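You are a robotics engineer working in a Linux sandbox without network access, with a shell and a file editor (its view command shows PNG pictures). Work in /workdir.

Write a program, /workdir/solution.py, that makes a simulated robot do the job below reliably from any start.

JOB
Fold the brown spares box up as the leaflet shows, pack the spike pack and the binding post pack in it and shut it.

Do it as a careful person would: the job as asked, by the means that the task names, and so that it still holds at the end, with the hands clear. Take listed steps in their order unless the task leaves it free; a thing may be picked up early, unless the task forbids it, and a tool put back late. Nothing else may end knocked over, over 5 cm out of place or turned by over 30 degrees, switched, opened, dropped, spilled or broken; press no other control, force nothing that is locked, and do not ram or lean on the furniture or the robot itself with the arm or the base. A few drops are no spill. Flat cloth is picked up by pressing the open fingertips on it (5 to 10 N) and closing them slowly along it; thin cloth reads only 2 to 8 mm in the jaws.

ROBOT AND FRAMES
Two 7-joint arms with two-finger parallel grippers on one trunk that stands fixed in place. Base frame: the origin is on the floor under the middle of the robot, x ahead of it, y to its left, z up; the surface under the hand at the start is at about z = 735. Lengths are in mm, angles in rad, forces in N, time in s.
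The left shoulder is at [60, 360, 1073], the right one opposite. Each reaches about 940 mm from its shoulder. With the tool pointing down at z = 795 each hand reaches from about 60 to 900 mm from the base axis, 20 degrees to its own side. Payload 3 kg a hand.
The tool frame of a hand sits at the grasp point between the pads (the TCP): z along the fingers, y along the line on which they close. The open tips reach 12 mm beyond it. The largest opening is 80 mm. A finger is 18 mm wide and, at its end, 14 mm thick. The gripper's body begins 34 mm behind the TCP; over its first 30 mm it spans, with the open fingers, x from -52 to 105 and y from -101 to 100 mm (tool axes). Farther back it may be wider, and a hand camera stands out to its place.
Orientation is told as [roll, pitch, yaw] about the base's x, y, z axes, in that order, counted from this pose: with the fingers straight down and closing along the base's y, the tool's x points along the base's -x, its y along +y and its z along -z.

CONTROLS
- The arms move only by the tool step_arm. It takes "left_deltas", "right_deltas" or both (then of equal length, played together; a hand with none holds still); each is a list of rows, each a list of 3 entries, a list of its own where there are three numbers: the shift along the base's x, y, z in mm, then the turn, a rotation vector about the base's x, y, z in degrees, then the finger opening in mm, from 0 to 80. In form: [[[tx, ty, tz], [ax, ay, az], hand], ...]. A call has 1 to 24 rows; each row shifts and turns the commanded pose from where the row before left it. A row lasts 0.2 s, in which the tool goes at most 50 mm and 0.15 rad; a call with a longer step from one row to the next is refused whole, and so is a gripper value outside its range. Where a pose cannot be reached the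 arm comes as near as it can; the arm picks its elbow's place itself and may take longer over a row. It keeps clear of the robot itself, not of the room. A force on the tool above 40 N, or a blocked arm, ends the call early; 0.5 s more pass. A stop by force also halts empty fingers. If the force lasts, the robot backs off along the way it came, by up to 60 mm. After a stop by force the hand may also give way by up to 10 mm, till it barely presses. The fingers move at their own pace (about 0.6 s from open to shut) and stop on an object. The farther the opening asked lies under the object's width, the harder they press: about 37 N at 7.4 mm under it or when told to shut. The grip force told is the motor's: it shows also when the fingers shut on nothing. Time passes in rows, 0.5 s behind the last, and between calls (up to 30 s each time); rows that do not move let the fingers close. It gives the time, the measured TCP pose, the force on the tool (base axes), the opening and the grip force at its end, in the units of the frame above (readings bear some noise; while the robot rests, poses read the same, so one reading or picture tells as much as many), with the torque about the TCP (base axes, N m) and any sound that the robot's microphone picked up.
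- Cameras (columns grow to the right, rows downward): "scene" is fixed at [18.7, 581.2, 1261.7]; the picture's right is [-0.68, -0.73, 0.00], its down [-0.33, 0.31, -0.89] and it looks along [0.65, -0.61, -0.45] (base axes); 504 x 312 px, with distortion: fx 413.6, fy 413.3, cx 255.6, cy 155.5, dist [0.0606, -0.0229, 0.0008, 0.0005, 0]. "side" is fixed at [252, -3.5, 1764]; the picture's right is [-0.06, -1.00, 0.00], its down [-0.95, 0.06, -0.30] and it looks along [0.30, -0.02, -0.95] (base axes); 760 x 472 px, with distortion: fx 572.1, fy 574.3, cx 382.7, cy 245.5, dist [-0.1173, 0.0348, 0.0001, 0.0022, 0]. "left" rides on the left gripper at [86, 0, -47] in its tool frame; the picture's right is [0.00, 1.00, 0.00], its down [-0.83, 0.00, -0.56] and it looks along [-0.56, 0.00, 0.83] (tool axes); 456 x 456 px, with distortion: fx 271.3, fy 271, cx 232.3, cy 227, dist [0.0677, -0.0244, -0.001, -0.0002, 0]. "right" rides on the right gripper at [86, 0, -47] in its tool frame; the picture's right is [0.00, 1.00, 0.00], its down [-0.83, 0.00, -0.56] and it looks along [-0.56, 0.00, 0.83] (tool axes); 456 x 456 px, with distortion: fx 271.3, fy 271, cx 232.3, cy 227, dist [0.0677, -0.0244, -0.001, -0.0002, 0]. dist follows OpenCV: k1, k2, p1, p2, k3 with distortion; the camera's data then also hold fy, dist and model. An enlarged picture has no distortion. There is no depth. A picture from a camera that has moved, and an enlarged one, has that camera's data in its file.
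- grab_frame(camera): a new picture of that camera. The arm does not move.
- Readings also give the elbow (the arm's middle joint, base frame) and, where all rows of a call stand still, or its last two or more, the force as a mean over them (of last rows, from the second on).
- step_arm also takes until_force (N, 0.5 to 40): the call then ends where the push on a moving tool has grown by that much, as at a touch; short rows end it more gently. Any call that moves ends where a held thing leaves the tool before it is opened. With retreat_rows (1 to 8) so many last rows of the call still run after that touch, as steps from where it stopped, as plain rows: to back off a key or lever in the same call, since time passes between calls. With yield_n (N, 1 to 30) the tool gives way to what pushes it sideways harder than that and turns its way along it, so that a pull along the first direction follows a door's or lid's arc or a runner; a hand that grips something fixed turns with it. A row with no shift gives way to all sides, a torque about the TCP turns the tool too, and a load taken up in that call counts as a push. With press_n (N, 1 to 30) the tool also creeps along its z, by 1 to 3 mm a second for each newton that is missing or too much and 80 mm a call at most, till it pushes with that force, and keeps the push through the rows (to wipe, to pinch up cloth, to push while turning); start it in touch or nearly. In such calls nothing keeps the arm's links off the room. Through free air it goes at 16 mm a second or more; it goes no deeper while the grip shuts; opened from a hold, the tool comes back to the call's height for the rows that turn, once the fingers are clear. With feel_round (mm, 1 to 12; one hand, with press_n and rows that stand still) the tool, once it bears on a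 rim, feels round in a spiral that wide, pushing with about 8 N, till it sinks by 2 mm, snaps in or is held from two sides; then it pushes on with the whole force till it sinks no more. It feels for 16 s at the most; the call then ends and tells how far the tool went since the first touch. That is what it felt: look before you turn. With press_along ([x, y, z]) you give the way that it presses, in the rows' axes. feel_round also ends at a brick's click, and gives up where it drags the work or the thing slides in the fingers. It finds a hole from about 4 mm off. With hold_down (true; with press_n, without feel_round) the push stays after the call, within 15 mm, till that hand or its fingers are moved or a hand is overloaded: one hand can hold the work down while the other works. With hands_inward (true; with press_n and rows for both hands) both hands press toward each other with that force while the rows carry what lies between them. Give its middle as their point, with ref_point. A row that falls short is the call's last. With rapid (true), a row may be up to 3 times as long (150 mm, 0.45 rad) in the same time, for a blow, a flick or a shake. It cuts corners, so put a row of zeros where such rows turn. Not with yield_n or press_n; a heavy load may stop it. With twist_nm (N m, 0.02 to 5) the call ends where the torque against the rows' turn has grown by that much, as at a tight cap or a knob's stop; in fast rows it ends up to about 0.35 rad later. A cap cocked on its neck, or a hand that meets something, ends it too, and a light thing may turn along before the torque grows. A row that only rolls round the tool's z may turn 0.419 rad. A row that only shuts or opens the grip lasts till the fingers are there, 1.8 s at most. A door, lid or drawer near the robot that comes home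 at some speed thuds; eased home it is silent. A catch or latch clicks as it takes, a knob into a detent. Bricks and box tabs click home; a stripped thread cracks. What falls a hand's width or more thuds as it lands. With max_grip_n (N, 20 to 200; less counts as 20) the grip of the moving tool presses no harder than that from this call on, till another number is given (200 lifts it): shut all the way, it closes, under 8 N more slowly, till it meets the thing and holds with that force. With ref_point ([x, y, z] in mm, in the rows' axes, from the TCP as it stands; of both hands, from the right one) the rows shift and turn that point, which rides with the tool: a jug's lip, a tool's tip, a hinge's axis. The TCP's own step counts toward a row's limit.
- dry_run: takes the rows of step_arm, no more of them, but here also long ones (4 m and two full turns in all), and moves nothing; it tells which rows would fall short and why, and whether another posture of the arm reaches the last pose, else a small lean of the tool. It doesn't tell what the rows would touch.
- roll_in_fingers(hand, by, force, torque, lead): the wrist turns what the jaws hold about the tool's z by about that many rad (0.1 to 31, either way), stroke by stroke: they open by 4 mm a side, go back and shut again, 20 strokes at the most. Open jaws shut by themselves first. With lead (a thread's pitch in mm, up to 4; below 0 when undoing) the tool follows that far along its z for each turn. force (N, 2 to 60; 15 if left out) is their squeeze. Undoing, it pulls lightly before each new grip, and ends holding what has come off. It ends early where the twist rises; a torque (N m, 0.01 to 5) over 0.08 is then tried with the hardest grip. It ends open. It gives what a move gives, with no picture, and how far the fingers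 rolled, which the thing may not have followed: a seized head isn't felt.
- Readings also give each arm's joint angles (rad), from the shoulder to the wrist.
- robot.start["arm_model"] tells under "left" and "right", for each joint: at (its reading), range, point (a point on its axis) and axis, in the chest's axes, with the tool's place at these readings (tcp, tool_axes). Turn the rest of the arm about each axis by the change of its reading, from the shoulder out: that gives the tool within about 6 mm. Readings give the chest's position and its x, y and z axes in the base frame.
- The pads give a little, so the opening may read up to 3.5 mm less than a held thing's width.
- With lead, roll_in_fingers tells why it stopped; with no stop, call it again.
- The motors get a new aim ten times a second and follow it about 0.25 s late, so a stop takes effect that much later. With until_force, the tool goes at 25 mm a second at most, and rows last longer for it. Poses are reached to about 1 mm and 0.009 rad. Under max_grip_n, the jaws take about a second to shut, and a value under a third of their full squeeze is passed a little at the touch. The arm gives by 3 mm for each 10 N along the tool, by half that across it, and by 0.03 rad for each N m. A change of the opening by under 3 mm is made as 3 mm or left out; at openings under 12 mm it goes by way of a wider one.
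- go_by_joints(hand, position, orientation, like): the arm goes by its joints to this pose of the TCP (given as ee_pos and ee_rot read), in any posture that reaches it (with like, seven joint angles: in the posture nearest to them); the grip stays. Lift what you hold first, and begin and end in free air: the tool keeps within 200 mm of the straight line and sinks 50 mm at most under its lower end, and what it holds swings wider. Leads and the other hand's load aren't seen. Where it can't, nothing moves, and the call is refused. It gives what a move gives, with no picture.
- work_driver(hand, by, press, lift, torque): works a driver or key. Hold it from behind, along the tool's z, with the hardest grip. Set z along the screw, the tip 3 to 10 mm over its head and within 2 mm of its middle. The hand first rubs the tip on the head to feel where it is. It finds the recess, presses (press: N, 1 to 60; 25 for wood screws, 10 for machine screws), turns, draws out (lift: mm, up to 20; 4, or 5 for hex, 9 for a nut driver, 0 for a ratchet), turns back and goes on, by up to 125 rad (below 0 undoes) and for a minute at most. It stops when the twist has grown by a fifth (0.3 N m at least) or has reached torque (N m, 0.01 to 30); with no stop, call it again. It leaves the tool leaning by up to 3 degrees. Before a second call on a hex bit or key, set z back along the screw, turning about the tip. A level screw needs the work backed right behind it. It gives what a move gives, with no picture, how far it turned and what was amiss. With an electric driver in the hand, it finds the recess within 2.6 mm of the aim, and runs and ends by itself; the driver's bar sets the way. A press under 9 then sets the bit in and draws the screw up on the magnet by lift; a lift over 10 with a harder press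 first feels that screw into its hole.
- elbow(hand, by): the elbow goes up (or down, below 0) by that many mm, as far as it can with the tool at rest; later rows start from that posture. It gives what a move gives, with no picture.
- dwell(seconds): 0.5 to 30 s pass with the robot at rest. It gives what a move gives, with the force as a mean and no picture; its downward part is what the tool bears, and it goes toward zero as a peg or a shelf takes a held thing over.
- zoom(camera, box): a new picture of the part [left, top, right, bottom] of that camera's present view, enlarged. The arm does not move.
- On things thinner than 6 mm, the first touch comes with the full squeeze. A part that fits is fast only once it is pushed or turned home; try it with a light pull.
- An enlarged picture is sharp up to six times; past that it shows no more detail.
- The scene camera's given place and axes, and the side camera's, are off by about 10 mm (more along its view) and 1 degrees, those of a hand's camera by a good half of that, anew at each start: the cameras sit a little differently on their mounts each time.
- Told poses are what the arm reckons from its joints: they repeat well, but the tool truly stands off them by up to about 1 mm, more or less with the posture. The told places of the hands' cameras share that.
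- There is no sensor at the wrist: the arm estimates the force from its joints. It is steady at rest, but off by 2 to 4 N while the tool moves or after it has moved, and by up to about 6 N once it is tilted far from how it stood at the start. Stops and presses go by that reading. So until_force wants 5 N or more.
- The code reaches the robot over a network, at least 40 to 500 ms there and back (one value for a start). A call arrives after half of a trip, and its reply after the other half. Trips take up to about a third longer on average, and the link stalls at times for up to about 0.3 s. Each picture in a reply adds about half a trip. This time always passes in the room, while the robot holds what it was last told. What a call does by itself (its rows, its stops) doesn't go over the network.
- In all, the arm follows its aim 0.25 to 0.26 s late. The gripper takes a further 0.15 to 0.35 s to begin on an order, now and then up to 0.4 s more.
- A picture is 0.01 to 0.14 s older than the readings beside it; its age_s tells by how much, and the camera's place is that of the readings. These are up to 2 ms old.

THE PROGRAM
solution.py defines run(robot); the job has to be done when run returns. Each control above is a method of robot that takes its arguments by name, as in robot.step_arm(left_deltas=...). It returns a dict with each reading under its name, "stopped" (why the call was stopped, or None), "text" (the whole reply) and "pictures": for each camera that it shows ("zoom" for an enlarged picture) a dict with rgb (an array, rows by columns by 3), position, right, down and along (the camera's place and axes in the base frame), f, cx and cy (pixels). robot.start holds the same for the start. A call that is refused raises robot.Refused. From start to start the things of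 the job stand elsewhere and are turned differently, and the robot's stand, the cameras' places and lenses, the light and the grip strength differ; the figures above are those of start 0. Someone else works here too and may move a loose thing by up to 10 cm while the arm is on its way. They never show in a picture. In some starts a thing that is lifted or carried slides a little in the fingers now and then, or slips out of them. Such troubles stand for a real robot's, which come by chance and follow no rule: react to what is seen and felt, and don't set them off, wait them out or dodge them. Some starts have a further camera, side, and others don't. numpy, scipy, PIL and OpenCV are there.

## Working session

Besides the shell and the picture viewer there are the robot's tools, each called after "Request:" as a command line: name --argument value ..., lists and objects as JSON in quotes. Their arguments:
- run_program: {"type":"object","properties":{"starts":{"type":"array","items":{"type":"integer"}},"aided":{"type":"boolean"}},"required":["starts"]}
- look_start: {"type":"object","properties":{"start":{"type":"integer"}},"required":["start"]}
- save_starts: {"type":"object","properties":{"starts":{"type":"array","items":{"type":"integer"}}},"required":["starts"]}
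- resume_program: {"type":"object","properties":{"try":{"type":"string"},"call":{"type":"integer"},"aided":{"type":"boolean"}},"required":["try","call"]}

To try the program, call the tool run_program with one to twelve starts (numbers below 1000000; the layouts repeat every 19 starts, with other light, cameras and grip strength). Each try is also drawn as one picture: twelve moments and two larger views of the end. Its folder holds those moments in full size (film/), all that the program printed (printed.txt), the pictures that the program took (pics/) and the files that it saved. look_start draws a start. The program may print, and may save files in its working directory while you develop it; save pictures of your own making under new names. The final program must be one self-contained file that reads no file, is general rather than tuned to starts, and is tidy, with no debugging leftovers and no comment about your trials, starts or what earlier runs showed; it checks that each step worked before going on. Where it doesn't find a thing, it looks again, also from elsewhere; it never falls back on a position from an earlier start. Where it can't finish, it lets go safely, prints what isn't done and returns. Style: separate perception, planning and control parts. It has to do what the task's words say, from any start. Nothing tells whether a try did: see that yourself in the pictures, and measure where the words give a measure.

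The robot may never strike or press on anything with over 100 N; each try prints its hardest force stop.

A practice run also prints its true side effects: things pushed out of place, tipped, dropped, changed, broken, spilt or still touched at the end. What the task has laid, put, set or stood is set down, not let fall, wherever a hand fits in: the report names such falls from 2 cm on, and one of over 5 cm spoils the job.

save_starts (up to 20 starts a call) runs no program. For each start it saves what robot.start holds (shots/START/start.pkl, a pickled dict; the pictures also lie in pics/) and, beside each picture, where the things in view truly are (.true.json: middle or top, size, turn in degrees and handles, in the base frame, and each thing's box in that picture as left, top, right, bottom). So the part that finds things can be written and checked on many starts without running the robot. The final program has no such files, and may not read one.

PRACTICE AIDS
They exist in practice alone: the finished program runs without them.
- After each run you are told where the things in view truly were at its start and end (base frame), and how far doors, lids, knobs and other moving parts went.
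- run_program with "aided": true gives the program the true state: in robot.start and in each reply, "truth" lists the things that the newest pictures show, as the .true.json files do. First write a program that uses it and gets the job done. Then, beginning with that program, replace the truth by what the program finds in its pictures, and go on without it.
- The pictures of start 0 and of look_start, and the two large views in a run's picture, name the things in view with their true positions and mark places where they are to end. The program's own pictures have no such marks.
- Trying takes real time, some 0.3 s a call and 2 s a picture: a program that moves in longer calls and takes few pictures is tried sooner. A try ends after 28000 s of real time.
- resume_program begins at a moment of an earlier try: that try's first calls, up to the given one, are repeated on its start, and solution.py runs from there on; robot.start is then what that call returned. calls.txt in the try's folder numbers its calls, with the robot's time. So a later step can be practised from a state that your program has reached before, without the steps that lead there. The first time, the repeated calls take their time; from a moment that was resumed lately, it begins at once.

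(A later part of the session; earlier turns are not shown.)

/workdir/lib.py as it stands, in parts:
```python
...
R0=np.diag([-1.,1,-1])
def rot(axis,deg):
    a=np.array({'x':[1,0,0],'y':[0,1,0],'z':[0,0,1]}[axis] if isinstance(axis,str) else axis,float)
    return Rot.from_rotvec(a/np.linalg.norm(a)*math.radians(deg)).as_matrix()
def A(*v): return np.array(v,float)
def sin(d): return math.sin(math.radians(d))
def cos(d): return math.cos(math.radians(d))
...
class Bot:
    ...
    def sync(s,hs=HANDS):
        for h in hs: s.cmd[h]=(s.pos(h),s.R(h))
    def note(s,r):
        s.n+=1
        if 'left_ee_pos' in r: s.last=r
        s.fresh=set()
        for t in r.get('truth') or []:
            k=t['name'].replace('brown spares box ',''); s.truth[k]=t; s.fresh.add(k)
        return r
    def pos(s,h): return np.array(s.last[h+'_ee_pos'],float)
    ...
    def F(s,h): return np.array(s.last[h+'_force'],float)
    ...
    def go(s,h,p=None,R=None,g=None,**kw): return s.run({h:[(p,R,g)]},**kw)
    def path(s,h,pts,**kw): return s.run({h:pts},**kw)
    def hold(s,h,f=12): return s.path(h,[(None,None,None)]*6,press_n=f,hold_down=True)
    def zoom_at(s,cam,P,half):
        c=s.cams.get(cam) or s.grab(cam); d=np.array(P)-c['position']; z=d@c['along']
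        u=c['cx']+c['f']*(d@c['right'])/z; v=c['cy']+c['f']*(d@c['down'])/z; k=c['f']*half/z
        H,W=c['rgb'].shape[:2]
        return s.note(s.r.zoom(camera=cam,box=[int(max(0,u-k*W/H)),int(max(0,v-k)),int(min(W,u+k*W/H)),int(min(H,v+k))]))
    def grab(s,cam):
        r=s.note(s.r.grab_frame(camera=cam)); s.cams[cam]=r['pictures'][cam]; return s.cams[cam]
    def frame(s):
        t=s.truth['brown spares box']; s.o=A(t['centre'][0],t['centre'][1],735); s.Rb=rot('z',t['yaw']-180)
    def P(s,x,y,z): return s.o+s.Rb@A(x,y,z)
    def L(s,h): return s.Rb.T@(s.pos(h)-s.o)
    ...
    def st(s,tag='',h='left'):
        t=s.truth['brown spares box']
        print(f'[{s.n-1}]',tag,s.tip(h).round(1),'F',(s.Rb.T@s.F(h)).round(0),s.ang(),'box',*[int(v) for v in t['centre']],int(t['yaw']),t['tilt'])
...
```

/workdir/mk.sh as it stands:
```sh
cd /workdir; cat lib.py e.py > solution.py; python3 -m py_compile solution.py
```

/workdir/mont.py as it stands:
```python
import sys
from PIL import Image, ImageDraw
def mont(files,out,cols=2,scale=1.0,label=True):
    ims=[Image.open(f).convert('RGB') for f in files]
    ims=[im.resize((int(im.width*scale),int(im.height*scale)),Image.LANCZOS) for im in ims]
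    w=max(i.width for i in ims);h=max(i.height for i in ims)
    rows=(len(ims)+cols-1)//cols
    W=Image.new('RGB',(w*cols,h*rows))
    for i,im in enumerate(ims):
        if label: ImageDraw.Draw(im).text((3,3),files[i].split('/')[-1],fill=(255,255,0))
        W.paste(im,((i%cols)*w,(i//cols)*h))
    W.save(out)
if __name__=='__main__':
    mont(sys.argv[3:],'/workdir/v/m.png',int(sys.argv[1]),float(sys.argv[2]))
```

Request:
resume_program --try "runs/012_start6" --call 6 --aided true

```text
start 6: the program ran to its end; ended at 60 s after 39 calls; force stops 0; side effects: spares box is still touched; picture: runs/013_start6/film.png
truly, at the start (base frame, mm): brown spares box middle [590.0, -136.0, 736.0], turned 179.0 degrees; spike pack middle [610.0, 122.0, 746.0], turned -73.0 degrees; brown spares box inside top [590.0, -137.0, 738.0], turned 179.0 degrees; binding post pack middle [762.0, 206.0, 746.0], turned 168.0 degrees; oak diffuser block middle [630.0, 445.0, 760.0], turned -85.0 degrees; brown spares box right back ear middle [471.0, -246.0, 736.0], turned to 0.0 degrees (shut 90.0, open 0.0); brown spares box back wall middle [588.0, -248.0, 736.0], turned to -0.0 degrees (shut 90.0, open 0.0); brown spares box right side middle [472.0, -134.0, 736.0], turned to -0.0 degrees (shut 90.0, open 0.0); brown spares box right lid wing middle [479.0, -357.0, 736.0], turned to 0.0 degrees (shut 90.0, open 0.0); cherry diffuser block middle [755.0, 445.0, 775.0], turned -86.0 degrees; oak diffuser block middle [630.0, 525.0, 780.0], turned -90.0 degrees; brown spares box lid middle [586.0, -355.0, 736.0], turned to 0.0 degrees (shut 90.0, open 0.0); brown spares box inner wall middle [592.0, 34.0, 736.0], turned to -0.0 degrees (shut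 90.0, open 0.0); brown spares box wall top middle [592.0, 5.0, 736.0], turned to -0.0 degrees (shut 90.0, open 0.0); brown spares box right front ear middle [474.0, -21.0, 736.0], turned to -0.0 degrees (shut 90.0, open 0.0); brown spares box left back ear middle [705.0, -249.0, 736.0], turned to 0.0 degrees (shut 90.0, open 0.0)
truly, at the end (base frame, mm): brown spares box middle [603.0, -131.0, 736.0], turned -175.0 degrees; spike pack middle [610.0, 122.0, 746.0], turned -73.0 degrees; brown spares box inside top [603.0, -133.0, 738.0], turned -175.0 degrees; binding post pack middle [762.0, 206.0, 746.0], turned 168.0 degrees; brown spares box front wall middle [593.0, -19.0, 737.0], turned to 0.0 degrees (shut 90.0, open 0.0); brown spares box right side middle [488.0, -141.0, 746.0], turned to 21.4 degrees (shut 90.0, open 0.0); brown spares box wall top middle [591.0, 9.0, 737.0], turned to -0.0 degrees (shut 90.0, open 0.0); brown spares box right back ear middle [498.0, -253.0, 746.0], turned to 0.0 degrees (shut 90.0, open 0.0); brown spares box inner wall middle [588.0, 38.0, 737.0], turned to -0.0 degrees (shut 90.0, open 0.0); brown spares box right front ear middle [478.0, -29.0, 746.0], turned to 0.0 degrees (shut 90.0, open 0.0); brown spares box left side middle [720.0, -121.0, 737.0], turned to 0.1 degrees (shut 90.0, open 0.0); brown spares box left front ear middle [710.0, -9.0, 737.0], turned to 0.0 degrees (shut 90.0, open 0.0); brown spares box back wall middle [613.0, -243.0, 736.0], turned to 0.0 degrees (shut 90.0, open 0.0); brown spares box left back ear middle [730.0, -232.0, 737.0], turned to 0.1 degrees (shut 90.0, open 0.0); brown spares box right lid wing middle [517.0, -362.0, 737.0], turned to 0.0 degrees (shut 90.0, open 0.0);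 brown spares box lid middle [623.0, -350.0, 737.0], turned to -0.0 degrees (shut 90.0, open 0.0)
truly, parts that move: brown spares box right back ear turns from 90 (shut) to 0 (open) degrees: 0 at the start, 0 to 0 on the way, 0 at the end; brown spares box back wall turns from 90 (shut) to 0 (open) degrees: -0 at the start, -0 to -0 on the way, 0 at the end; brown spares box right side turns from 90 (shut) to 0 (open) degrees: -0 at the start, -0 to 59.2 on the way, 21.4 at the end; brown spares box right lid wing turns from 90 (shut) to 0 (open) degrees: 0 at the start, 0 to 0 on the way, 0 at the end; brown spares box lid turns from 90 (shut) to 0 (open) degrees: 0 at the start, 0 to 0 on the way, -0 at the end; brown spares box inner wall turns from 90 (shut) to 0 (open) degrees: -0 at the start, -0 to -0 on the way, -0 at the end; brown spares box wall top turns from 90 (shut) to 0 (open) degrees: -0 at the start, -0 to -0 on the way, -0 at the end; brown spares box right front ear turns from 90 (shut) to 0 (open) degrees: -0 at the start, -0 to -0 on the way, 0 at the end
[1] pre [-153.5  -49.8   -2.3] F [-0. -0.  0.]  box 592 -137 736 179 0
[2] pre [-153.1  -50.    -2.3] F [-4.  1.  1.]  box 592 -137 736 179 0
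[3] pre [-152.7  -50.    -2.3] F [-7. -1.  2.]  box 592 -137 736 179 0
[4] pre [-151.2  -50.6   -2.4] F [-7. -1.  2.]  box 593 -137 736 180 0
[6] 5 [-151.1  -50.9    0.6] F [-6. -3. -0.] RS=4 box 594 -137 736 180 0
[8] 10 [-150.1  -50.7    5.5] F [-4. -2. -2.] RS=9 box 594 -137 736 180 0
[10] 15 [-149.1  -50.6    9.7] F [-6. -3. -2.] RS=13 box 594 -137 736 180 0
[12] 20 [-147.9  -50.5   13.1] F [-6. -5. -1.] RS=18 box 594 -137 736 180 0
[14] 30 [-143.8  -51.1   21.6] F [-6. -3. -1.] RS=28 box 595 -137 736 180 0
[16] 40 [-139.   -51.    29.2] F [-6. -2. -0.] RS=38 box 595 -137 736 180 0
[18] 50 [-132.7  -51.    35.8] F [-7. -4.  2.] RS=48 box 595 -137 736 180 0
[20] 60 [-125.5  -50.8   41.6] F [-7. -4.  3.] RS=59 box 595 -137 736 180 0
[22] free [-169.8  -49.4   41.7] F [-1.  1.  1.] RS=26 box 595 -137 736 180 0
[25] -120 [-119.8  -49.4   22.4] F [-1. -1.  1.] RS=21 box 604 -130 736 -175 0
[27] free [-170.3  -50.    22.9] F [0. 1. 2.] RS=21 box 604 -131 736 -175 0
[30] -110 [-110.6  -49.6   23.3] F [-1. -1.  2.] RS=21 box 604 -131 736 -175 0
[32] free [-170.7  -49.9   23.1] F [ 0. -0. -0.] RS=21 box 604 -131 736 -175 0
[35] -100 [-99.9 -49.9  22.9] F [-1. -1.  1.] RS=21 box 604 -131 736 -175 0
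[37] free [-170.8  -49.9   22.9] F [-0.  0.  0.] RS=21 box 604 -131 736 -175 0
[38] free [-170.8  -49.9   22.9] F [-0.  0.  0.] RS=21 box 603 -131 736 -175 0
```

```bash
cd /workdir; cat > e.py <<'EOF'
def run(robot):
    b=Bot(robot); b.frame()
    RL=b.Rb@rot('x',-8)@rot('z',-90)@R0
    RR=b.Rb@rot('z',90)@R0
    b.run({'left':[(b.P(35,45,60),RL,80)],'right':[(b.P(-165,-100,100),RR,0)]})
    b.go('left',b.P(35,45,20))
    b.go('left',b.P(35,45,5),until_force=6)
    b.hold('left',20)
    h='right'; Y=-50
    b.go(h,b.P(-165,Y,10))
    b.go(h,b.P(-150,Y,10),until_force=5)
    x=b.L(h)[0]+5
    b.go(h,b.P(x,Y,10))
    b.path(h,[(b.P(x+51*(1-cos(a)),Y,10+51*sin(a)),None,None) for a in range(5,61,5)],step=3); b.grab('side'); b.st(60,h)
    def free(tag):
        b.go(h,b.P(-165,Y,b.L(h)[2]),step=10); b.grab('side'); b.st('   free',h)
    def to(a):
        # finger corner on the outer face, 42 mm from the crease
        pts=[(b.P(-91-42*cos(q)-15-3*sin(q),Y,12+max(3+42*sin(q)-3*cos(q),7)),None,None) for q in range(30,a+1,5)]
        b.go(h,b.P(-165,Y,20)); b.go(h,b.P(-135,Y,20))
        b.path(h,[(b.P(-130,Y,25),None,None),(b.P(-120,Y,35),None,None)]+pts[7:],step=5); b.grab('side'); b.st(a,h)
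        return pts
    free(60)
    pts=to(90); free(90)
    pts=to(90); b.r.dwell(seconds=25); free(90)
    for a in (120,150):
        pts=to(a); b.path(h,pts[::-1][:-10]); free(a)
    b.r.dwell(seconds=25); b.grab('side'); b.st('later',h)
EOF
sh mk.sh
```

```text
(no output)
```

Request:
run_program --starts '[6]' --aided true

```text
start 6: the program ran to its end; ended at 107 s after 41 calls; force stops 1, the hardest at 40 N; side effects: spares box is still touched; picture: runs/014_start6/film.png
truly, at the start (base frame, mm): brown spares box middle [590.0, -136.0, 736.0], turned 179.0 degrees; spike pack middle [610.0, 122.0, 746.0], turned -73.0 degrees; brown spares box inside top [590.0, -137.0, 738.0], turned 179.0 degrees; binding post pack middle [762.0, 206.0, 746.0], turned 168.0 degrees; oak diffuser block middle [630.0, 445.0, 760.0], turned -85.0 degrees; brown spares box right back ear middle [471.0, -246.0, 736.0], turned to 0.0 degrees (shut 90.0, open 0.0); brown spares box back wall middle [588.0, -248.0, 736.0], turned to -0.0 degrees (shut 90.0, open 0.0); brown spares box right side middle [472.0, -134.0, 736.0], turned to -0.0 degrees (shut 90.0, open 0.0); brown spares box right lid wing middle [479.0, -357.0, 736.0], turned to 0.0 degrees (shut 90.0, open 0.0); cherry diffuser block middle [755.0, 445.0, 775.0], turned -86.0 degrees; oak diffuser block middle [630.0, 525.0, 780.0], turned -90.0 degrees; brown spares box lid middle [586.0, -355.0, 736.0], turned to 0.0 degrees (shut 90.0, open 0.0); brown spares box inner wall middle [592.0, 34.0, 736.0], turned to -0.0 degrees (shut 90.0, open 0.0); brown spares box wall top middle [592.0, 5.0, 736.0], turned to -0.0 degrees (shut 90.0, open 0.0); brown spares box right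 front ear middle [474.0, -21.0, 736.0], turned to -0.0 degrees (shut 90.0, open 0.0); brown spares box left back ear middle [705.0, -249.0, 736.0], turned to 0.0 degrees (shut 90.0, open 0.0)
truly, at the end (base frame, mm): brown spares box middle [618.0, -137.0, 736.0], turned -178.0 degrees; spike pack middle [610.0, 122.0, 746.0], turned -73.0 degrees; brown spares box inside top [619.0, -139.0, 738.0], turned -178.0 degrees; binding post pack middle [762.0, 206.0, 746.0], turned 168.0 degrees; brown spares box front wall middle [615.0, -25.0, 737.0], turned to 0.2 degrees (shut 90.0, open 0.0); brown spares box wall top middle [614.0, 4.0, 737.0], turned to -0.0 degrees (shut 90.0, open 0.0); brown spares box right side middle [504.0, -140.0, 748.0], turned to 27.7 degrees (shut 90.0, open 0.0); brown spares box left side middle [736.0, -133.0, 737.0], turned to 0.2 degrees (shut 90.0, open 0.0); brown spares box right back ear middle [508.0, -252.0, 748.0], turned to 0.0 degrees (shut 90.0, open 0.0); brown spares box left front ear middle [732.0, -21.0, 737.0], turned to 0.2 degrees (shut 90.0, open 0.0); brown spares box inner wall middle [613.0, 33.0, 737.0], turned to -0.0 degrees (shut 90.0, open 0.0); brown spares box right front ear middle [501.0, -28.0, 748.0], turned to 0.0 degrees (shut 90.0, open 0.0); brown spares box back wall middle [622.0, -249.0, 736.0], turned to 0.0 degrees (shut 90.0, open 0.0); brown spares box left back ear middle [739.0, -245.0, 737.0], turned to 0.1 degrees (shut 90.0, open 0.0); brown spares box right lid wing middle [518.0, -363.0, 737.0], turned to 0.0 degrees (shut 90.0, open 0.0); brown spares box lid middle [625.0, -356.0, 736.0], turned to -0.0 degrees (shut 90.0, open 0.0)
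truly, parts that move: brown spares box right back ear turns from 90 (shut) to 0 (open) degrees: 0 at the start, 0 to 0 on the way, 0 at the end; brown spares box back wall turns from 90 (shut) to 0 (open) degrees: -0 at the start, -0.1 to -0 on the way, 0 at the end; brown spares box right side turns from 90 (shut) to 0 (open) degrees: -0 at the start, -0 to 60.3 on the way, 27.7 at the end; brown spares box right lid wing turns from 90 (shut) to 0 (open) degrees: 0 at the start, 0 to 0 on the way, 0 at the end; brown spares box lid turns from 90 (shut) to 0 (open) degrees: 0 at the start, 0 to 0.1 on the way, -0 at the end; brown spares box inner wall turns from 90 (shut) to 0 (open) degrees: -0 at the start, -0 to -0 on the way, -0 at the end; brown spares box wall top turns from 90 (shut) to 0 (open) degrees: -0 at the start, -0 to -0 on the way, -0 at the end; brown spares box right front ear turns from 90 (shut) to 0 (open) degrees: -0 at the start, -0 to -0 on the way, 0 at the end
[9] 60 [-125.5  -50.4   42.3] F [-6. -4.  5.] RS=60 box 594 -137 736 179 0
[11]    free [-164.6  -48.7   42.3] F [-1. -1.  1.] RS=27 box 594 -137 736 179 0
  ! stopped in row 1 (left hand): the force on the tool passed its limit at 40 N (the readings are from after the stop); the commanded pose is now the measured one
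[15] 90 [-109.7  -50.    45.4] F [-0.  0.  1.] RS=28 box 614 -136 737 -178 0
[17]    free [-165.8  -49.9   45.7] F [-1. -1.  1.] RS=28 box 615 -136 737 -178 0
[21] 90 [-110.3  -50.5   45.6] F [-1. -1.  2.] RS=28 box 618 -136 736 -178 0
[23]    free [-165.5  -49.9   45.8] F [-1. -1.  2.] RS=28 box 618 -136 736 -178 0
[27] 120 [-88.2 -50.9  41.2] F [-0. -1.  1.] RS=28 box 618 -136 736 -178 0
[30]    free [-165.5  -50.3   45.4] F [-1. -1.  2.] RS=28 box 618 -137 736 -178 0
[35] 150 [-71.1 -51.1  26.7] F [-0. -0.  1.] RS=28 box 618 -137 736 -178 0
[38]    free [-165.5  -50.1   44.5] F [-1. -1.  1.] RS=28 box 618 -137 736 -178 0
[39] later [-165.5  -50.1   44.5] F [-1. -1.  1.] RS=28 box 618 -137 736 -178 0
```

```bash
cd /workdir; cat > e.py <<'EOF'
def run(robot):
    b=Bot(robot); b.o=A(594,-137,735); b.Rb=rot('z',-1)
    h='right'; Y=-50
    def edge(a): return (b.P(-91-51*cos(a)-14-1.5*sin(a),Y,10+51*sin(a)),None,None)
    def face(q,r=40): return (b.P(-91-r*cos(q)-15-1.5*sin(q),Y,12+1.5+r*sin(q)-1.5*cos(q)),None,None)
    b.path(h,[edge(a) for a in (65,70,75,80)]+[face(85),face(90)],step=5); b.grab('side'); b.st(90,h)
    def free():
        b.path(h,[face(85)]+[edge(a) for a in range(80,19,-10)],step=10); b.grab('side'); b.st('   free',h)
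    def back():
        b.path(h,[edge(a) for a in range(30,81,10)]+[face(85),face(90)],step=10)
    free(); back(); b.grab('side'); b.st('again',h); b.r.dwell(seconds=25); free()
    for a in (120,150,170):
        pts=[face(q) for q in range(90,a+1,10)]
        back(); b.path(h,pts,step=5); b.grab('side'); b.st(a,h); b.path(h,pts[::-1]); free()
    b.r.dwell(seconds=25); b.grab('side'); b.st('later',h)
EOF
sh mk.sh
```

```text
(no output)
```

Request:
resume_program --try "runs/014_start6" --call 9 --aided true

```text
start 6: the program ran to its end; ended at 105 s after 29 calls; force stops 0; side effects: spares box is still touched; picture: runs/015_start6/film.png
truly, at the start (base frame, mm): brown spares box middle [590.0, -136.0, 736.0], turned 179.0 degrees; spike pack middle [610.0, 122.0, 746.0], turned -73.0 degrees; brown spares box inside top [590.0, -137.0, 738.0], turned 179.0 degrees; binding post pack middle [762.0, 206.0, 746.0], turned 168.0 degrees; oak diffuser block middle [630.0, 445.0, 760.0], turned -85.0 degrees; brown spares box right back ear middle [471.0, -246.0, 736.0], turned to 0.0 degrees (shut 90.0, open 0.0); brown spares box back wall middle [588.0, -248.0, 736.0], turned to -0.0 degrees (shut 90.0, open 0.0); brown spares box right side middle [472.0, -134.0, 736.0], turned to -0.0 degrees (shut 90.0, open 0.0); brown spares box right lid wing middle [479.0, -357.0, 736.0], turned to 0.0 degrees (shut 90.0, open 0.0); cherry diffuser block middle [755.0, 445.0, 775.0], turned -86.0 degrees; oak diffuser block middle [630.0, 525.0, 780.0], turned -90.0 degrees; brown spares box lid middle [586.0, -355.0, 736.0], turned to 0.0 degrees (shut 90.0, open 0.0); brown spares box inner wall middle [592.0, 34.0, 736.0], turned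 to -0.0 degrees (shut 90.0, open 0.0); brown spares box wall top middle [592.0, 5.0, 736.0], turned to -0.0 degrees (shut 90.0, open 0.0); brown spares box right front ear middle [474.0, -21.0, 736.0], turned to -0.0 degrees (shut 90.0, open 0.0); brown spares box left back ear middle [705.0, -249.0, 736.0], turned to 0.0 degrees (shut 90.0, open 0.0)
truly, at the end (base frame, mm): brown spares box middle [594.0, -138.0, 736.0], turned 180.0 degrees; spike pack middle [610.0, 122.0, 746.0], turned -73.0 degrees; brown spares box inside top [594.0, -140.0, 738.0], turned 180.0 degrees; binding post pack middle [762.0, 206.0, 746.0], turned 168.0 degrees; brown spares box right back ear middle [483.0, -244.0, 760.0], turned to -35.4 degrees (shut 90.0, open 0.0); brown spares box right side middle [500.0, -137.0, 762.0], turned to 84.3 degrees (shut 90.0, open 0.0); brown spares box front wall middle [595.0, -26.0, 737.0], turned to 0.0 degrees (shut 90.0, open 0.0); brown spares box left side middle [711.0, -139.0, 737.0], turned to 0.1 degrees (shut 90.0, open 0.0); brown spares box wall top middle [595.0, 3.0, 737.0], turned to -0.0 degrees (shut 90.0, open 0.0); brown spares box left front ear middle [712.0, -26.0, 737.0], turned to 0.0 degrees (shut 90.0, open 0.0); brown spares box inner wall middle [595.0, 31.0, 737.0], turned to -0.0 degrees (shut 90.0, open 0.0); brown spares box right front ear middle [484.0, -30.0, 760.0], turned to -35.4 degrees (shut 90.0, open 0.0); brown spares box back wall middle [593.0, -250.0, 737.0], turned to 0.1 degrees (shut 90.0, open 0.0); brown spares box left back ear middle [710.0, -251.0, 737.0], turned to 0.1 degrees (shut 90.0, open 0.0); brown spares box right lid wing middle [486.0, -360.0, 737.0], turned to -0.0 degrees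 (shut 90.0, open 0.0); brown spares box lid middle [593.0, -357.0, 737.0], turned to -0.1 degrees (shut 90.0, open 0.0)
truly, parts that move: brown spares box right back ear turns from 90 (shut) to 0 (open) degrees: 0 at the start, -71.3 to 0 on the way, -35.4 at the end; brown spares box back wall turns from 90 (shut) to 0 (open) degrees: -0 at the start, -0 to 0.1 on the way, 0.1 at the end; brown spares box right side turns from 90 (shut) to 0 (open) degrees: -0 at the start, -0 to 159.8 on the way, 84.3 at the end; brown spares box right lid wing turns from 90 (shut) to 0 (open) degrees: 0 at the start, 0 to 0 on the way, -0 at the end; brown spares box lid turns from 90 (shut) to 0 (open) degrees: 0 at the start, -0.1 to 0 on the way, -0.1 at the end; brown spares box inner wall turns from 90 (shut) to 0 (open) degrees: -0 at the start, -0 to -0 on the way, -0 at the end; brown spares box wall top turns from 90 (shut) to 0 (open) degrees: -0 at the start, -0 to -0 on the way, -0 at the end; brown spares box right front ear turns from 90 (shut) to 0 (open) degrees: -0 at the start, -71.3 to -0 on the way, -35.4 at the end
[2] 90 [-106.8  -48.6   42.2] F [-5. -1.  2.] RS=89 box 594 -137 736 179 0
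[4]    free [-150.8  -49.    15.6] F [-0. -0.  1.] RS=44 box 594 -137 736 179 0
[6] again [-105.3  -48.6   42.3] F [-5.  1.  4.] RS=91 box 594 -137 736 179 0
[8]    free [-150.7  -48.9   16.1] F [-1. -1.  1.] RS=53 box 594 -138 736 179 0
[11] 120 [-85.6 -48.6  37.2] F [-4.  2.  2.] RS=120 box 594 -138 736 179 0
[14]    free [-150.9  -49.1   15.3] F [-0. -1.  1.] RS=61 box 594 -138 736 179 0
[17] 150 [-71.8 -48.8  25.9] F [-14.  -2.  11.] RS=143 RB=-17 RF=-17 box 594 -138 736 180 0
[20]    free [-150.5  -49.    15.2] F [-2. -1.  2.] RS=74 RB=-6 RF=-6 box 594 -138 736 180 0
[23] 170 [-66.5 -49.1  16.1] F [-12.  -3.  14.] RS=160 RB=-71 RF=-71 box 594 -138 736 180 0
[26]    free [-151.1  -48.7   14.9] F [-2.  0.  2.] RS=84 RB=-35 RF=-35 box 594 -138 736 180 0
[27] later [-151.1  -48.7   14.9] F [-2.  0.  2.] RS=84 RB=-35 RF=-35 box 594 -138 736 180 0
```

```bash
cd /workdir; cat > e.py <<'EOF'
import time
def run(robot):
    b=Bot(robot); b.o=A(594,-137,735); b.Rb=rot('z',-1)
    h='right'; Y=-50
    def edge(a): return (b.P(-91-51*cos(a)-14-1.5*sin(a),Y,10+51*sin(a)),None,None)
    def face(q,r=40): return (b.P(-91-r*cos(q)-15-1.5*sin(q),Y,12+1.5+r*sin(q)-1.5*cos(q)),None,None)
    b.path(h,[edge(a) for a in (65,70,75,80)]+[face(85),face(90)],step=15)
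    pts=[face(q) for q in range(90,131,10)]
    out=[face(85)]+[edge(a) for a in range(80,39,-10)]
    b.path(h,pts,step=15)
    T=0
    for t in (0,2,4,8,16,30,60,120):
        w=time.time()
        for k in range(math.ceil(t/30)): b.note(b.r.dwell(seconds=min(t,30)))
        T+=t; b.grab('side'); a=b.truth['right side']['now']; F=b.F(h)
        b.path(h,pts[::-1]+out,step=15); b.grab('side'); print(T,a,b.truth['right side']['now'],F,b.last['clock'],round(time.time()-w))
        b.path(h,out[::-1]+pts,step=15)
    b.path(h,pts[::-1]+out,step=15)
    for k in range(4):
        b.r.dwell(seconds=30); b.grab('side'); print('free',b.truth['right side']['now'])
EOF
sh mk.sh
```

```text
(no output)
```

Request:
resume_program --try "runs/014_start6" --call 9 --aided true

```text
start 6: the program ran to its end; ended at 438 s after 54 calls; force stops 0; side effects: spares box is still touched; picture: runs/016_start6/film.png
truly, at the start (base frame, mm): brown spares box middle [590.0, -136.0, 736.0], turned 179.0 degrees; spike pack middle [610.0, 122.0, 746.0], turned -73.0 degrees; brown spares box inside top [590.0, -137.0, 738.0], turned 179.0 degrees; binding post pack middle [762.0, 206.0, 746.0], turned 168.0 degrees; oak diffuser block middle [630.0, 445.0, 760.0], turned -85.0 degrees; brown spares box right back ear middle [471.0, -246.0, 736.0], turned to 0.0 degrees (shut 90.0, open 0.0); brown spares box back wall middle [588.0, -248.0, 736.0], turned to -0.0 degrees (shut 90.0, open 0.0); brown spares box right side middle [472.0, -134.0, 736.0], turned to -0.0 degrees (shut 90.0, open 0.0); brown spares box right lid wing middle [479.0, -357.0, 736.0], turned to 0.0 degrees (shut 90.0, open 0.0); cherry diffuser block middle [755.0, 445.0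, 775.0], turned -86.0 degrees; oak diffuser block middle [630.0, 525.0, 780.0], turned -90.0 degrees; brown spares box lid middle [586.0, -355.0, 736.0], turned to 0.0 degrees (shut 90.0, open 0.0); brown spares box inner wall middle [592.0, 34.0, 736.0], turned to -0.0 degrees (shut 90.0, open 0.0); brown spares box wall top middle [592.0, 5.0, 736.0], turned to -0.0 degrees (shut 90.0, open 0.0); brown spares box right front ear middle [474.0, -21.0, 736.0], turned to -0.0 degrees (shut 90.0, open 0.0); brown spares box left back ear middle [705.0, -249.0, 736.0], turned to 0.0 degrees (shut 90.0, open 0.0)
truly, at the end (base frame, mm): brown spares box middle [594.0, -138.0, 736.0], turned 180.0 degrees; spike pack middle [610.0, 122.0, 746.0], turned -73.0 degrees; brown spares box inside top [594.0, -140.0, 738.0], turned 180.0 degrees; binding post pack middle [762.0, 206.0, 746.0], turned 168.0 degrees; brown spares box right side middle [497.0, -138.0, 762.0], turned to 77.2 degrees (shut 90.0, open 0.0); brown spares box front wall middle [595.0, -26.0, 737.0], turned to 0.0 degrees (shut 90.0, open 0.0); brown spares box right back ear middle [496.0, -250.0, 761.0], turned to 0.0 degrees (shut 90.0, open 0.0); brown spares box left side middle [711.0, -139.0, 737.0], turned to 0.1 degrees (shut 90.0, open 0.0); brown spares box wall top middle [595.0, 3.0, 737.0], turned to -0.0 degrees (shut 90.0, open 0.0); brown spares box left front ear middle [712.0, -27.0, 737.0], turned to 0.0 degrees (shut 90.0, open 0.0); brown spares box inner wall middle [595.0, 31.0, 737.0], turned to -0.0 degrees (shut 90.0, open 0.0); brown spares box back wall middle [593.0, -251.0, 736.0], turned to 0.0 degrees (shut 90.0, open 0.0); brown spares box left back ear middle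 [710.0, -251.0, 737.0], turned to 0.0 degrees (shut 90.0, open 0.0); brown spares box right lid wing middle [486.0, -361.0, 737.0], turned to -0.0 degrees (shut 90.0, open 0.0); brown spares box lid middle [593.0, -358.0, 737.0], turned to -0.0 degrees (shut 90.0, open 0.0); brown spares box left lid wing middle [700.0, -362.0, 736.0], turned to 0.0 degrees (shut 90.0, open 0.0)
truly, parts that move: brown spares box right back ear turns from 90 (shut) to 0 (open) degrees: 0 at the start, 0 to 0 on the way, 0 at the end; brown spares box back wall turns from 90 (shut) to 0 (open) degrees: -0 at the start, -0 to -0 on the way, 0 at the end; brown spares box right side turns from 90 (shut) to 0 (open) degrees: -0 at the start, -0 to 131.3 on the way, 77.2 at the end; brown spares box right lid wing turns from 90 (shut) to 0 (open) degrees: 0 at the start, 0 to 0 on the way, -0 at the end; brown spares box lid turns from 90 (shut) to 0 (open) degrees: 0 at the start, 0 to 0 on the way, -0 at the end; brown spares box inner wall turns from 90 (shut) to 0 (open) degrees: -0 at the start, -0 to -0 on the way, -0 at the end; brown spares box wall top turns from 90 (shut) to 0 (open) degrees: -0 at the start, -0 to -0 on the way, -0 at the end; brown spares box right front ear turns from 90 (shut) to 0 (open) degrees: -0 at the start, -0 to -0 on the way, 0 at the end
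0 130.1 66.1 [-4.5  0.6  3.6] 21.8 9
2 129.9 73.8 [-4.6 -1.2  2.2] 30.2 14
6 130.5 76.6 [-4.2 -0.7  0.9] 40.6 18
14 129.9 76.6 [-3.  -0.9  1.1] 55.0 23
30 130.4 77.1 [-3.5 -0.8  1.6] 77.4 37
60 130.6 77.3 [-3.7  1.6  1.4] 114.0 62
120 130.4 77.3 [-4.1  0.5  3. ] 181.0 119
240 129.1 77.3 [-3.  -1.   1.7] 309.1 211
free 77.3
free 77.2
free 77.2
free 77.2
```

```bash
cd /workdir
python3 - <<'EOF'
import json,glob,numpy as np,cv2
for s in range(19):
    T=[]
    for f in glob.glob(f'shots/{s}/pics/*.true.json'): T+=json.load(open(f))['things']
    o={(t['name'][:6],tuple(t['centre']),t['yaw']) for t in T if ('diffuser' in t['name'] and t['size'][2]==50) or t['name']=='leaflet'}
    b=[t for t in T if t['name']=='brown spares box'][0]
    print(s,b['centre'][:2],b['yaw'],o)
# rectify the side zoom of start 6
c=json.load(open('runs/002_start6/pics/006_zoom.json')); im=cv2.imread('runs/002_start6/pics/006_zoom.png')
S=2.6
Y,X=np.meshgrid(np.arange(210,-360,-1/S),np.arange(160,-160,-1/S))
a=np.radians(-0.85); P=np.stack([590+X*np.cos(a)-Y*np.sin(a),-136+X*np.sin(a)+Y*np.cos(a),738+0*X],-1)-c['position']
z=P@c['along']; u=c['cx']+c['f']*(P@c['right'])/z; v=c['cy']+c['f']*(P@c['down'])/z
cv2.imwrite('v/m.png',cv2.remap(im,u.astype('f4'),v.astype('f4'),cv2.INTER_CUBIC))
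EOF
```

```text
0 [650.0, -81.0] 177.0 {('oak di', (580.0, 545.0, 760.0), -85.0)}
1 [686.0, -162.0] 163.0 {('oak di', (680.0, 395.0, 760.0), -85.0)}
2 [517.0, -8.0] 140.0 {('oak di', (530.0, 495.0, 760.0), -85.0)}
3 [588.0, -169.0] -178.0 set()
4 [514.0, -276.0] 151.0 set()
5 [476.0, -204.0] -170.0 {('oak di', (480.0, 395.0, 760.0), -85.0)}
6 [590.0, -136.0] 179.0 {('oak di', (630.0, 445.0, 760.0), -85.0)}
7 [565.0, -260.0] 156.0 {('oak di', (530.0, 345.0, 760.0), -85.0)}
8 [570.0, -54.0] -169.0 set()
9 [495.0, -193.0] -169.0 {('oak di', (530.0, 395.0, 760.0), -85.0)}
10 [515.0, -132.0] -168.0 {('oak di', (530.0, 395.0, 760.0), -85.0)}
11 [625.0, -142.0] 165.0 {('oak di', (630.0, 395.0, 760.0), -85.0)}
12 [679.0, -163.0] 157.0 {('oak di', (630.0, 395.0, 760.0), -85.0)}
13 [591.0, -16.0] -176.0 set()
14 [582.0, -217.0] -175.0 {('oak di', (580.0, 345.0, 760.0), -85.0)}
15 [550.0, -196.0] 175.0 {('leafle', (818.0, -463.0, 868.0), -89.0), ('leafle', (811.0, 0.0, 868.0), 90.0)}
16 [587.0, -109.0] -177.0 {('oak di', (530.0, 495.0, 760.0), -85.0)}
17 [498.0, -147.0] 175.0 {('leafle', (868.0, -452.0, 868.0), -89.0), ('oak di', (530.0, 395.0, 760.0), -85.0)}
18 [682.0, -202.0] -176.0 {('oak di', (630.0, 345.0, 760.0), -85.0)}
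```

View /workdir/v/m.png

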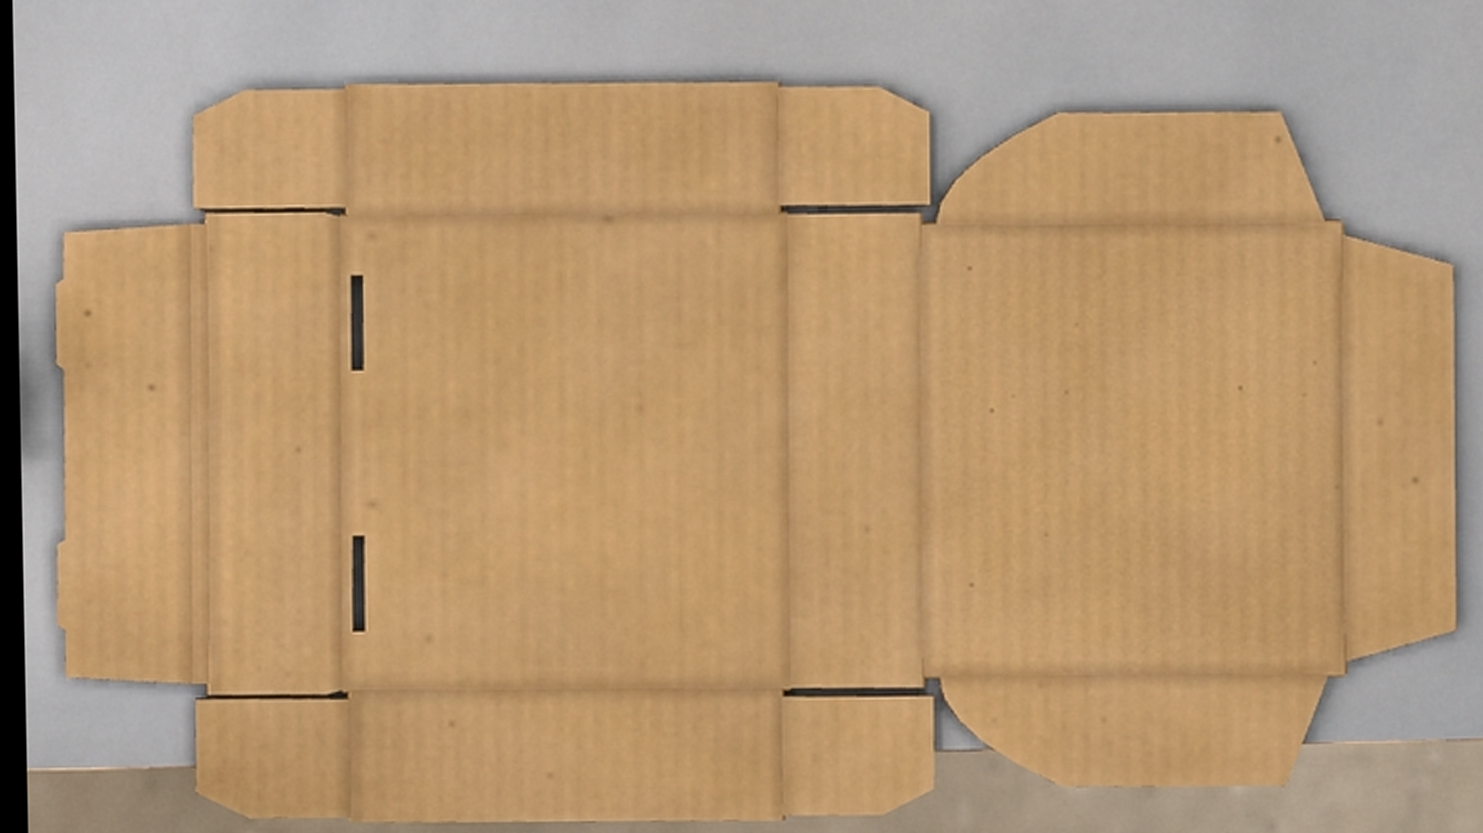

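```bash
cd /workdir
cat >> lib.py <<'EOF'
    PIV={'left side':(91.5,0),'right side':(-91.5,0),'front wall':(0,86.7),'back wall':(0,-86),'lid':(0,-137),'lid flap':(0,-300),'wall top':(0,138),'inner wall':(0,145),'left lid wing':(87,-220),'right lid wing':(-87,-220)}
    def loc(s):
        T=s.truth; a=[(0,0.3)]; w=[T['brown spares box']['centre'][:2]]
        for k,p in s.PIV.items():
            if k in s.fresh and T[k]['pivot'][2]<738.5: a.append(p); w.append(T[k]['pivot'][:2])
        a=np.array(a,float); w=np.array(w,float); da=a-a.mean(0); dw=w-w.mean(0)
        y0=T['brown spares box']['yaw']-180
        H=np.array([np.sum(da*dw),np.sum(da[:,0]*dw[:,1]-da[:,1]*dw[:,0])])+1e4*A(cos(y0),sin(y0))
        s.yaw=math.degrees(math.atan2(H[1],H[0])); s.Rb=rot('z',s.yaw)
        s.o=A(*(w.mean(0)-s.Rb[:2,:2]@a.mean(0)),735)
    def W(s,pt,R,at=(0,0,12),g=None):
        """waypoint: tool point `at` on box point pt, R in box axes"""
        R=s.Rb@R
        return (s.P(*pt)-R@A(*at),R,g)
    def box_zoom(s,cam='side'): s.zoom_at(cam,s.P(0,-70,0),190)
    def press(s,h,pt,R,g,f=18,above=70):
        low=(0,0,12)
        drop=max(-(R@A(x,y,0))[2] for x in(-8,8) for y in(-g/2-14,g/2+14))
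        s.path(h,[s.W((pt[0],pt[1],above),R,g=g)]); s.path(h,[s.W((pt[0],pt[1],pt[2]+drop+8),R)],step=25)
        s.path(h,[s.W((pt[0],pt[1],pt[2]+drop-1),R)],step=4)
        s.path(h,[(None,None,None)]*6,press_n=f,hold_down=True,press_along=[0,0,-1])
    def up(s,h,dz=60): s.sync([h]); s.go(h,s.pos(h)+A(0,0,dz))
def OUT(h,lean=0): return rot('x',-lean if h=='left' else lean)@rot('z',-90 if h=='left' else 90)@R0
def fold_path(L,top,pre=5,back=11):
    pts=[]
    for a in list(range(0,20,4))+list(range(20,71,10)):
        pts.append((-L*cos(a)+pre*(1-a/110)-1.5*sin(a),0.7+L*sin(a)))
    r=L-back
    for a in np.linspace(90,top,7):
        pts.append((-r*cos(a)-1.5*sin(a),1.5+r*sin(a)-1.5*cos(a)))
    return pts
EOF
cat > e.py <<'EOF'
def side(b,sg,Y,top=141):
    h='right'; R=OUT(h,0); b.loc()
    at=(0,0,12)
    def w(s_,z): return b.W((sg*(91.5-s_+15),Y,z),R,g=0)
    b.path(h,[w(-62,90),w(-62,8)]); b.path(h,[w(-60,.7)],step=4)
    pts=fold_path(51.3,top)
    b.path(h,[w(*pts[0])],step=2.5); b.st('pre',h)
    b.path(h,[w(*p) for p in pts[1:5]],step=2); b.st('16',h)
    b.path(h,[w(*p) for p in pts[5:11]],step=5); b.st('70',h)
    b.path(h,[w(*p) for p in pts[11:]],step=5); b.st('top',h)
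    b.note(b.r.dwell(seconds=8))
    b.path(h,[w(*p) for p in pts[11:][::-1]]+[w(-25,42),w(-25,90)],step=10); b.st('free',h)
def run(robot):
    b=Bot(robot); b.loc(); b.box_zoom(); b.loc()
    b.run({'right':[b.W((0,-30,120),OUT('right'),g=80)],'left':[b.W((0,200,120),OUT('left'),g=40)]})
    b.box_zoom()
    b.press('right',(0,-30,3),OUT('right'),80,12); b.st('p','right')
    b.path('right',[(b.cmd['right'][0]+A(12,20,0),rot('z',1)@b.cmd['right'][1],None)],step=6,press_n=12); b.st('slid','right')
    b.up('right',90); b.loc()
    b.path('right',[b.W((-160,-60,100),OUT('right'),g=0)])
    b.press('left',(15,120,3),OUT('left',20),45); b.st('hold')
    side(b,-1,30)
    b.up('left',15);b.loc(); b.press('left',(-15,120,3),OUT('left',20),45,above=25); b.st('hold')
    b.path('right',[b.W((-100,-40,100),OUT('right')),b.W((160,-40,100),OUT('right'))])
    side(b,1,30)
    b.box_zoom()
EOF
sh mk.sh
```

```text
(no output)
```

Request:
run_program --starts '[6]' --aided true

```text
start 6: the program ran to its end; ended at 76 s after 37 calls; force stops 1, the hardest at 40 N; side effects: spares box front is still touched; picture: runs/017_start6/film.png
truly, at the start (base frame, mm): brown spares box middle [590.0, -136.0, 736.0], turned 179.0 degrees; spike pack middle [610.0, 122.0, 746.0], turned -73.0 degrees; brown spares box inside top [590.0, -137.0, 738.0], turned 179.0 degrees; binding post pack middle [762.0, 206.0, 746.0], turned 168.0 degrees; oak diffuser block middle [630.0, 445.0, 760.0], turned -85.0 degrees; brown spares box right back ear middle [471.0, -246.0, 736.0], turned to 0.0 degrees (shut 90.0, open 0.0); brown spares box back wall middle [588.0, -248.0, 736.0], turned to -0.0 degrees (shut 90.0, open 0.0); brown spares box right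 side middle [472.0, -134.0, 736.0], turned to -0.0 degrees (shut 90.0, open 0.0); brown spares box right lid wing middle [479.0, -357.0, 736.0], turned to 0.0 degrees (shut 90.0, open 0.0); cherry diffuser block middle [755.0, 445.0, 775.0], turned -86.0 degrees; oak diffuser block middle [630.0, 525.0, 780.0], turned -90.0 degrees; brown spares box lid middle [586.0, -355.0, 736.0], turned to 0.0 degrees (shut 90.0, open 0.0); brown spares box inner wall middle [592.0, 34.0, 736.0], turned to -0.0 degrees (shut 90.0, open 0.0); brown spares box wall top middle [592.0, 5.0, 736.0], turned to -0.0 degrees (shut 90.0, open 0.0); brown spares box right front ear middle [474.0, -21.0, 736.0], turned to -0.0 degrees (shut 90.0, open 0.0); brown spares box left back ear middle [705.0, -249.0, 736.0], turned to 0.0 degrees (shut 90.0, open 0.0)
truly, at the end (base frame, mm): brown spares box middle [592.0, -134.0, 737.0], turned 178.0 degrees; spike pack middle [610.0, 122.0, 746.0], turned -73.0 degrees; brown spares box inside top [592.0, -136.0, 738.0], turned 178.0 degrees; binding post pack middle [762.0, 206.0, 746.0], turned 168.0 degrees; brown spares box front wall middle [596.0, -22.0, 736.0], turned to -0.1 degrees (shut 90.0, open 0.0); brown spares box wall top middle [597.0, 7.0, 736.0], turned to 1.6 degrees (shut 90.0, open 0.0); brown spares box inner wall middle [598.0, 35.0, 737.0], turned to -0.0 degrees (shut 90.0, open 0.0); brown spares box right front ear middle [479.0, -18.0, 737.0], turned to 1.0 degrees (shut 90.0, open 0.0); brown spares box left side middle [709.0, -138.0, 739.0], turned to 6.5 degrees (shut 90.0, open 0.0); brown spares box left front ear middle [712.0, -26.0, 740.0], turned to 1.2 degrees (shut 90.0, open 0.0); brown spares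 box right side middle [475.0, -130.0, 737.0], turned to 0.8 degrees (shut 90.0, open 0.0); brown spares box left back ear middle [705.0, -250.0, 740.0], turned to 0.0 degrees (shut 90.0, open 0.0); brown spares box back wall middle [588.0, -246.0, 737.0], turned to -0.2 degrees (shut 90.0, open 0.0); brown spares box right back ear middle [471.0, -242.0, 737.0], turned to 0.1 degrees (shut 90.0, open 0.0); brown spares box left lid wing middle [691.0, -360.0, 737.0], turned to 0.0 degrees (shut 90.0, open 0.0); leaflet middle [961.0, 50.0, 868.0], turned 90.0 degrees
truly, parts that move: brown spares box right back ear turns from 90 (shut) to 0 (open) degrees: 0 at the start, 0 to 0.1 on the way, 0.1 at the end; brown spares box back wall turns from 90 (shut) to 0 (open) degrees: -0 at the start, -1.7 to -0 on the way, -0.2 at the end; brown spares box right side turns from 90 (shut) to 0 (open) degrees: -0 at the start, -0 to 0.9 on the way, 0.8 at the end; brown spares box right lid wing turns from 90 (shut) to 0 (open) degrees: 0 at the start, 0 to 0 on the way, 0 at the end; brown spares box lid turns from 90 (shut) to 0 (open) degrees: 0 at the start, 0 to 0.2 on the way, 0.2 at the end; brown spares box inner wall turns from 90 (shut) to 0 (open) degrees: -0 at the start, -0 to -0 on the way, -0 at the end; brown spares box wall top turns from 90 (shut) to 0 (open) degrees: -0 at the start, -0 to 1.6 on the way, 1.6 at the end; brown spares box right front ear turns from 90 (shut) to 0 (open) degrees: -0 at the start, -0 to 1.6 on the way, 1 at the end
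[7] p [ -0.4 -30.    3.2] F [-5. -2. 13.]  box 590 -136 736 179 0
  ! stopped in row 3 (right hand): the force on the tool passed its limit at 40 N (the readings are from after the stop); the commanded pose is now the measured one
[8] slid [  4.8 -24.8   3.4] F [-0. -1.  1.]  box 593 -132 736 179 0
[14] hold [ 15.7 119.1   5.7] F [-4.  2. 17.]  box 594 -132 736 179 0
[17] pre [-155.    30.1    0.9] F [-5.  1.  1.]  box 594 -132 737 179 0
[18] 16 [-152.5   30.2   15.1] F [-0.  1.  1.]  box 595 -132 737 179 0
[19] 70 [-124.4   30.3   49.7] F [-2. -0.  1.]  box 595 -132 737 179 0
[20] top [-76.6  29.6  28.6] F [-3. -1.  1.]  box 595 -132 737 179 0
[22] free [-132.4   29.5   89.9] F [-1. -1.  0.]  box 595 -132 737 179 0
[27] hold [-15.9 121.4   5.7] F [-3.  3. 18.]  box 595 -132 737 179 0
[31] pre [154.4  28.    2.4] F [ 6. -1.  0.]  box 593 -133 737 179 0
[32] 16 [153.   28.   14.9] F [ 4. -2. -2.] BW=-2 RF=2 FW=2 LS=12 box 593 -133 740 179 2
[33] 70 [122.4  29.1  50. ] F [-0. -3.  1.] WT=2 LS=6 box 592 -134 737 178 0
[34] top [74.7 28.7 28.9] F [ 0. -1.  1.] WT=2 LS=6 box 592 -134 737 178 0
[36] free [130.9  28.3  90.6] F [-1.  0.  1.] WT=2 LS=6 box 592 -134 737 178 0
```

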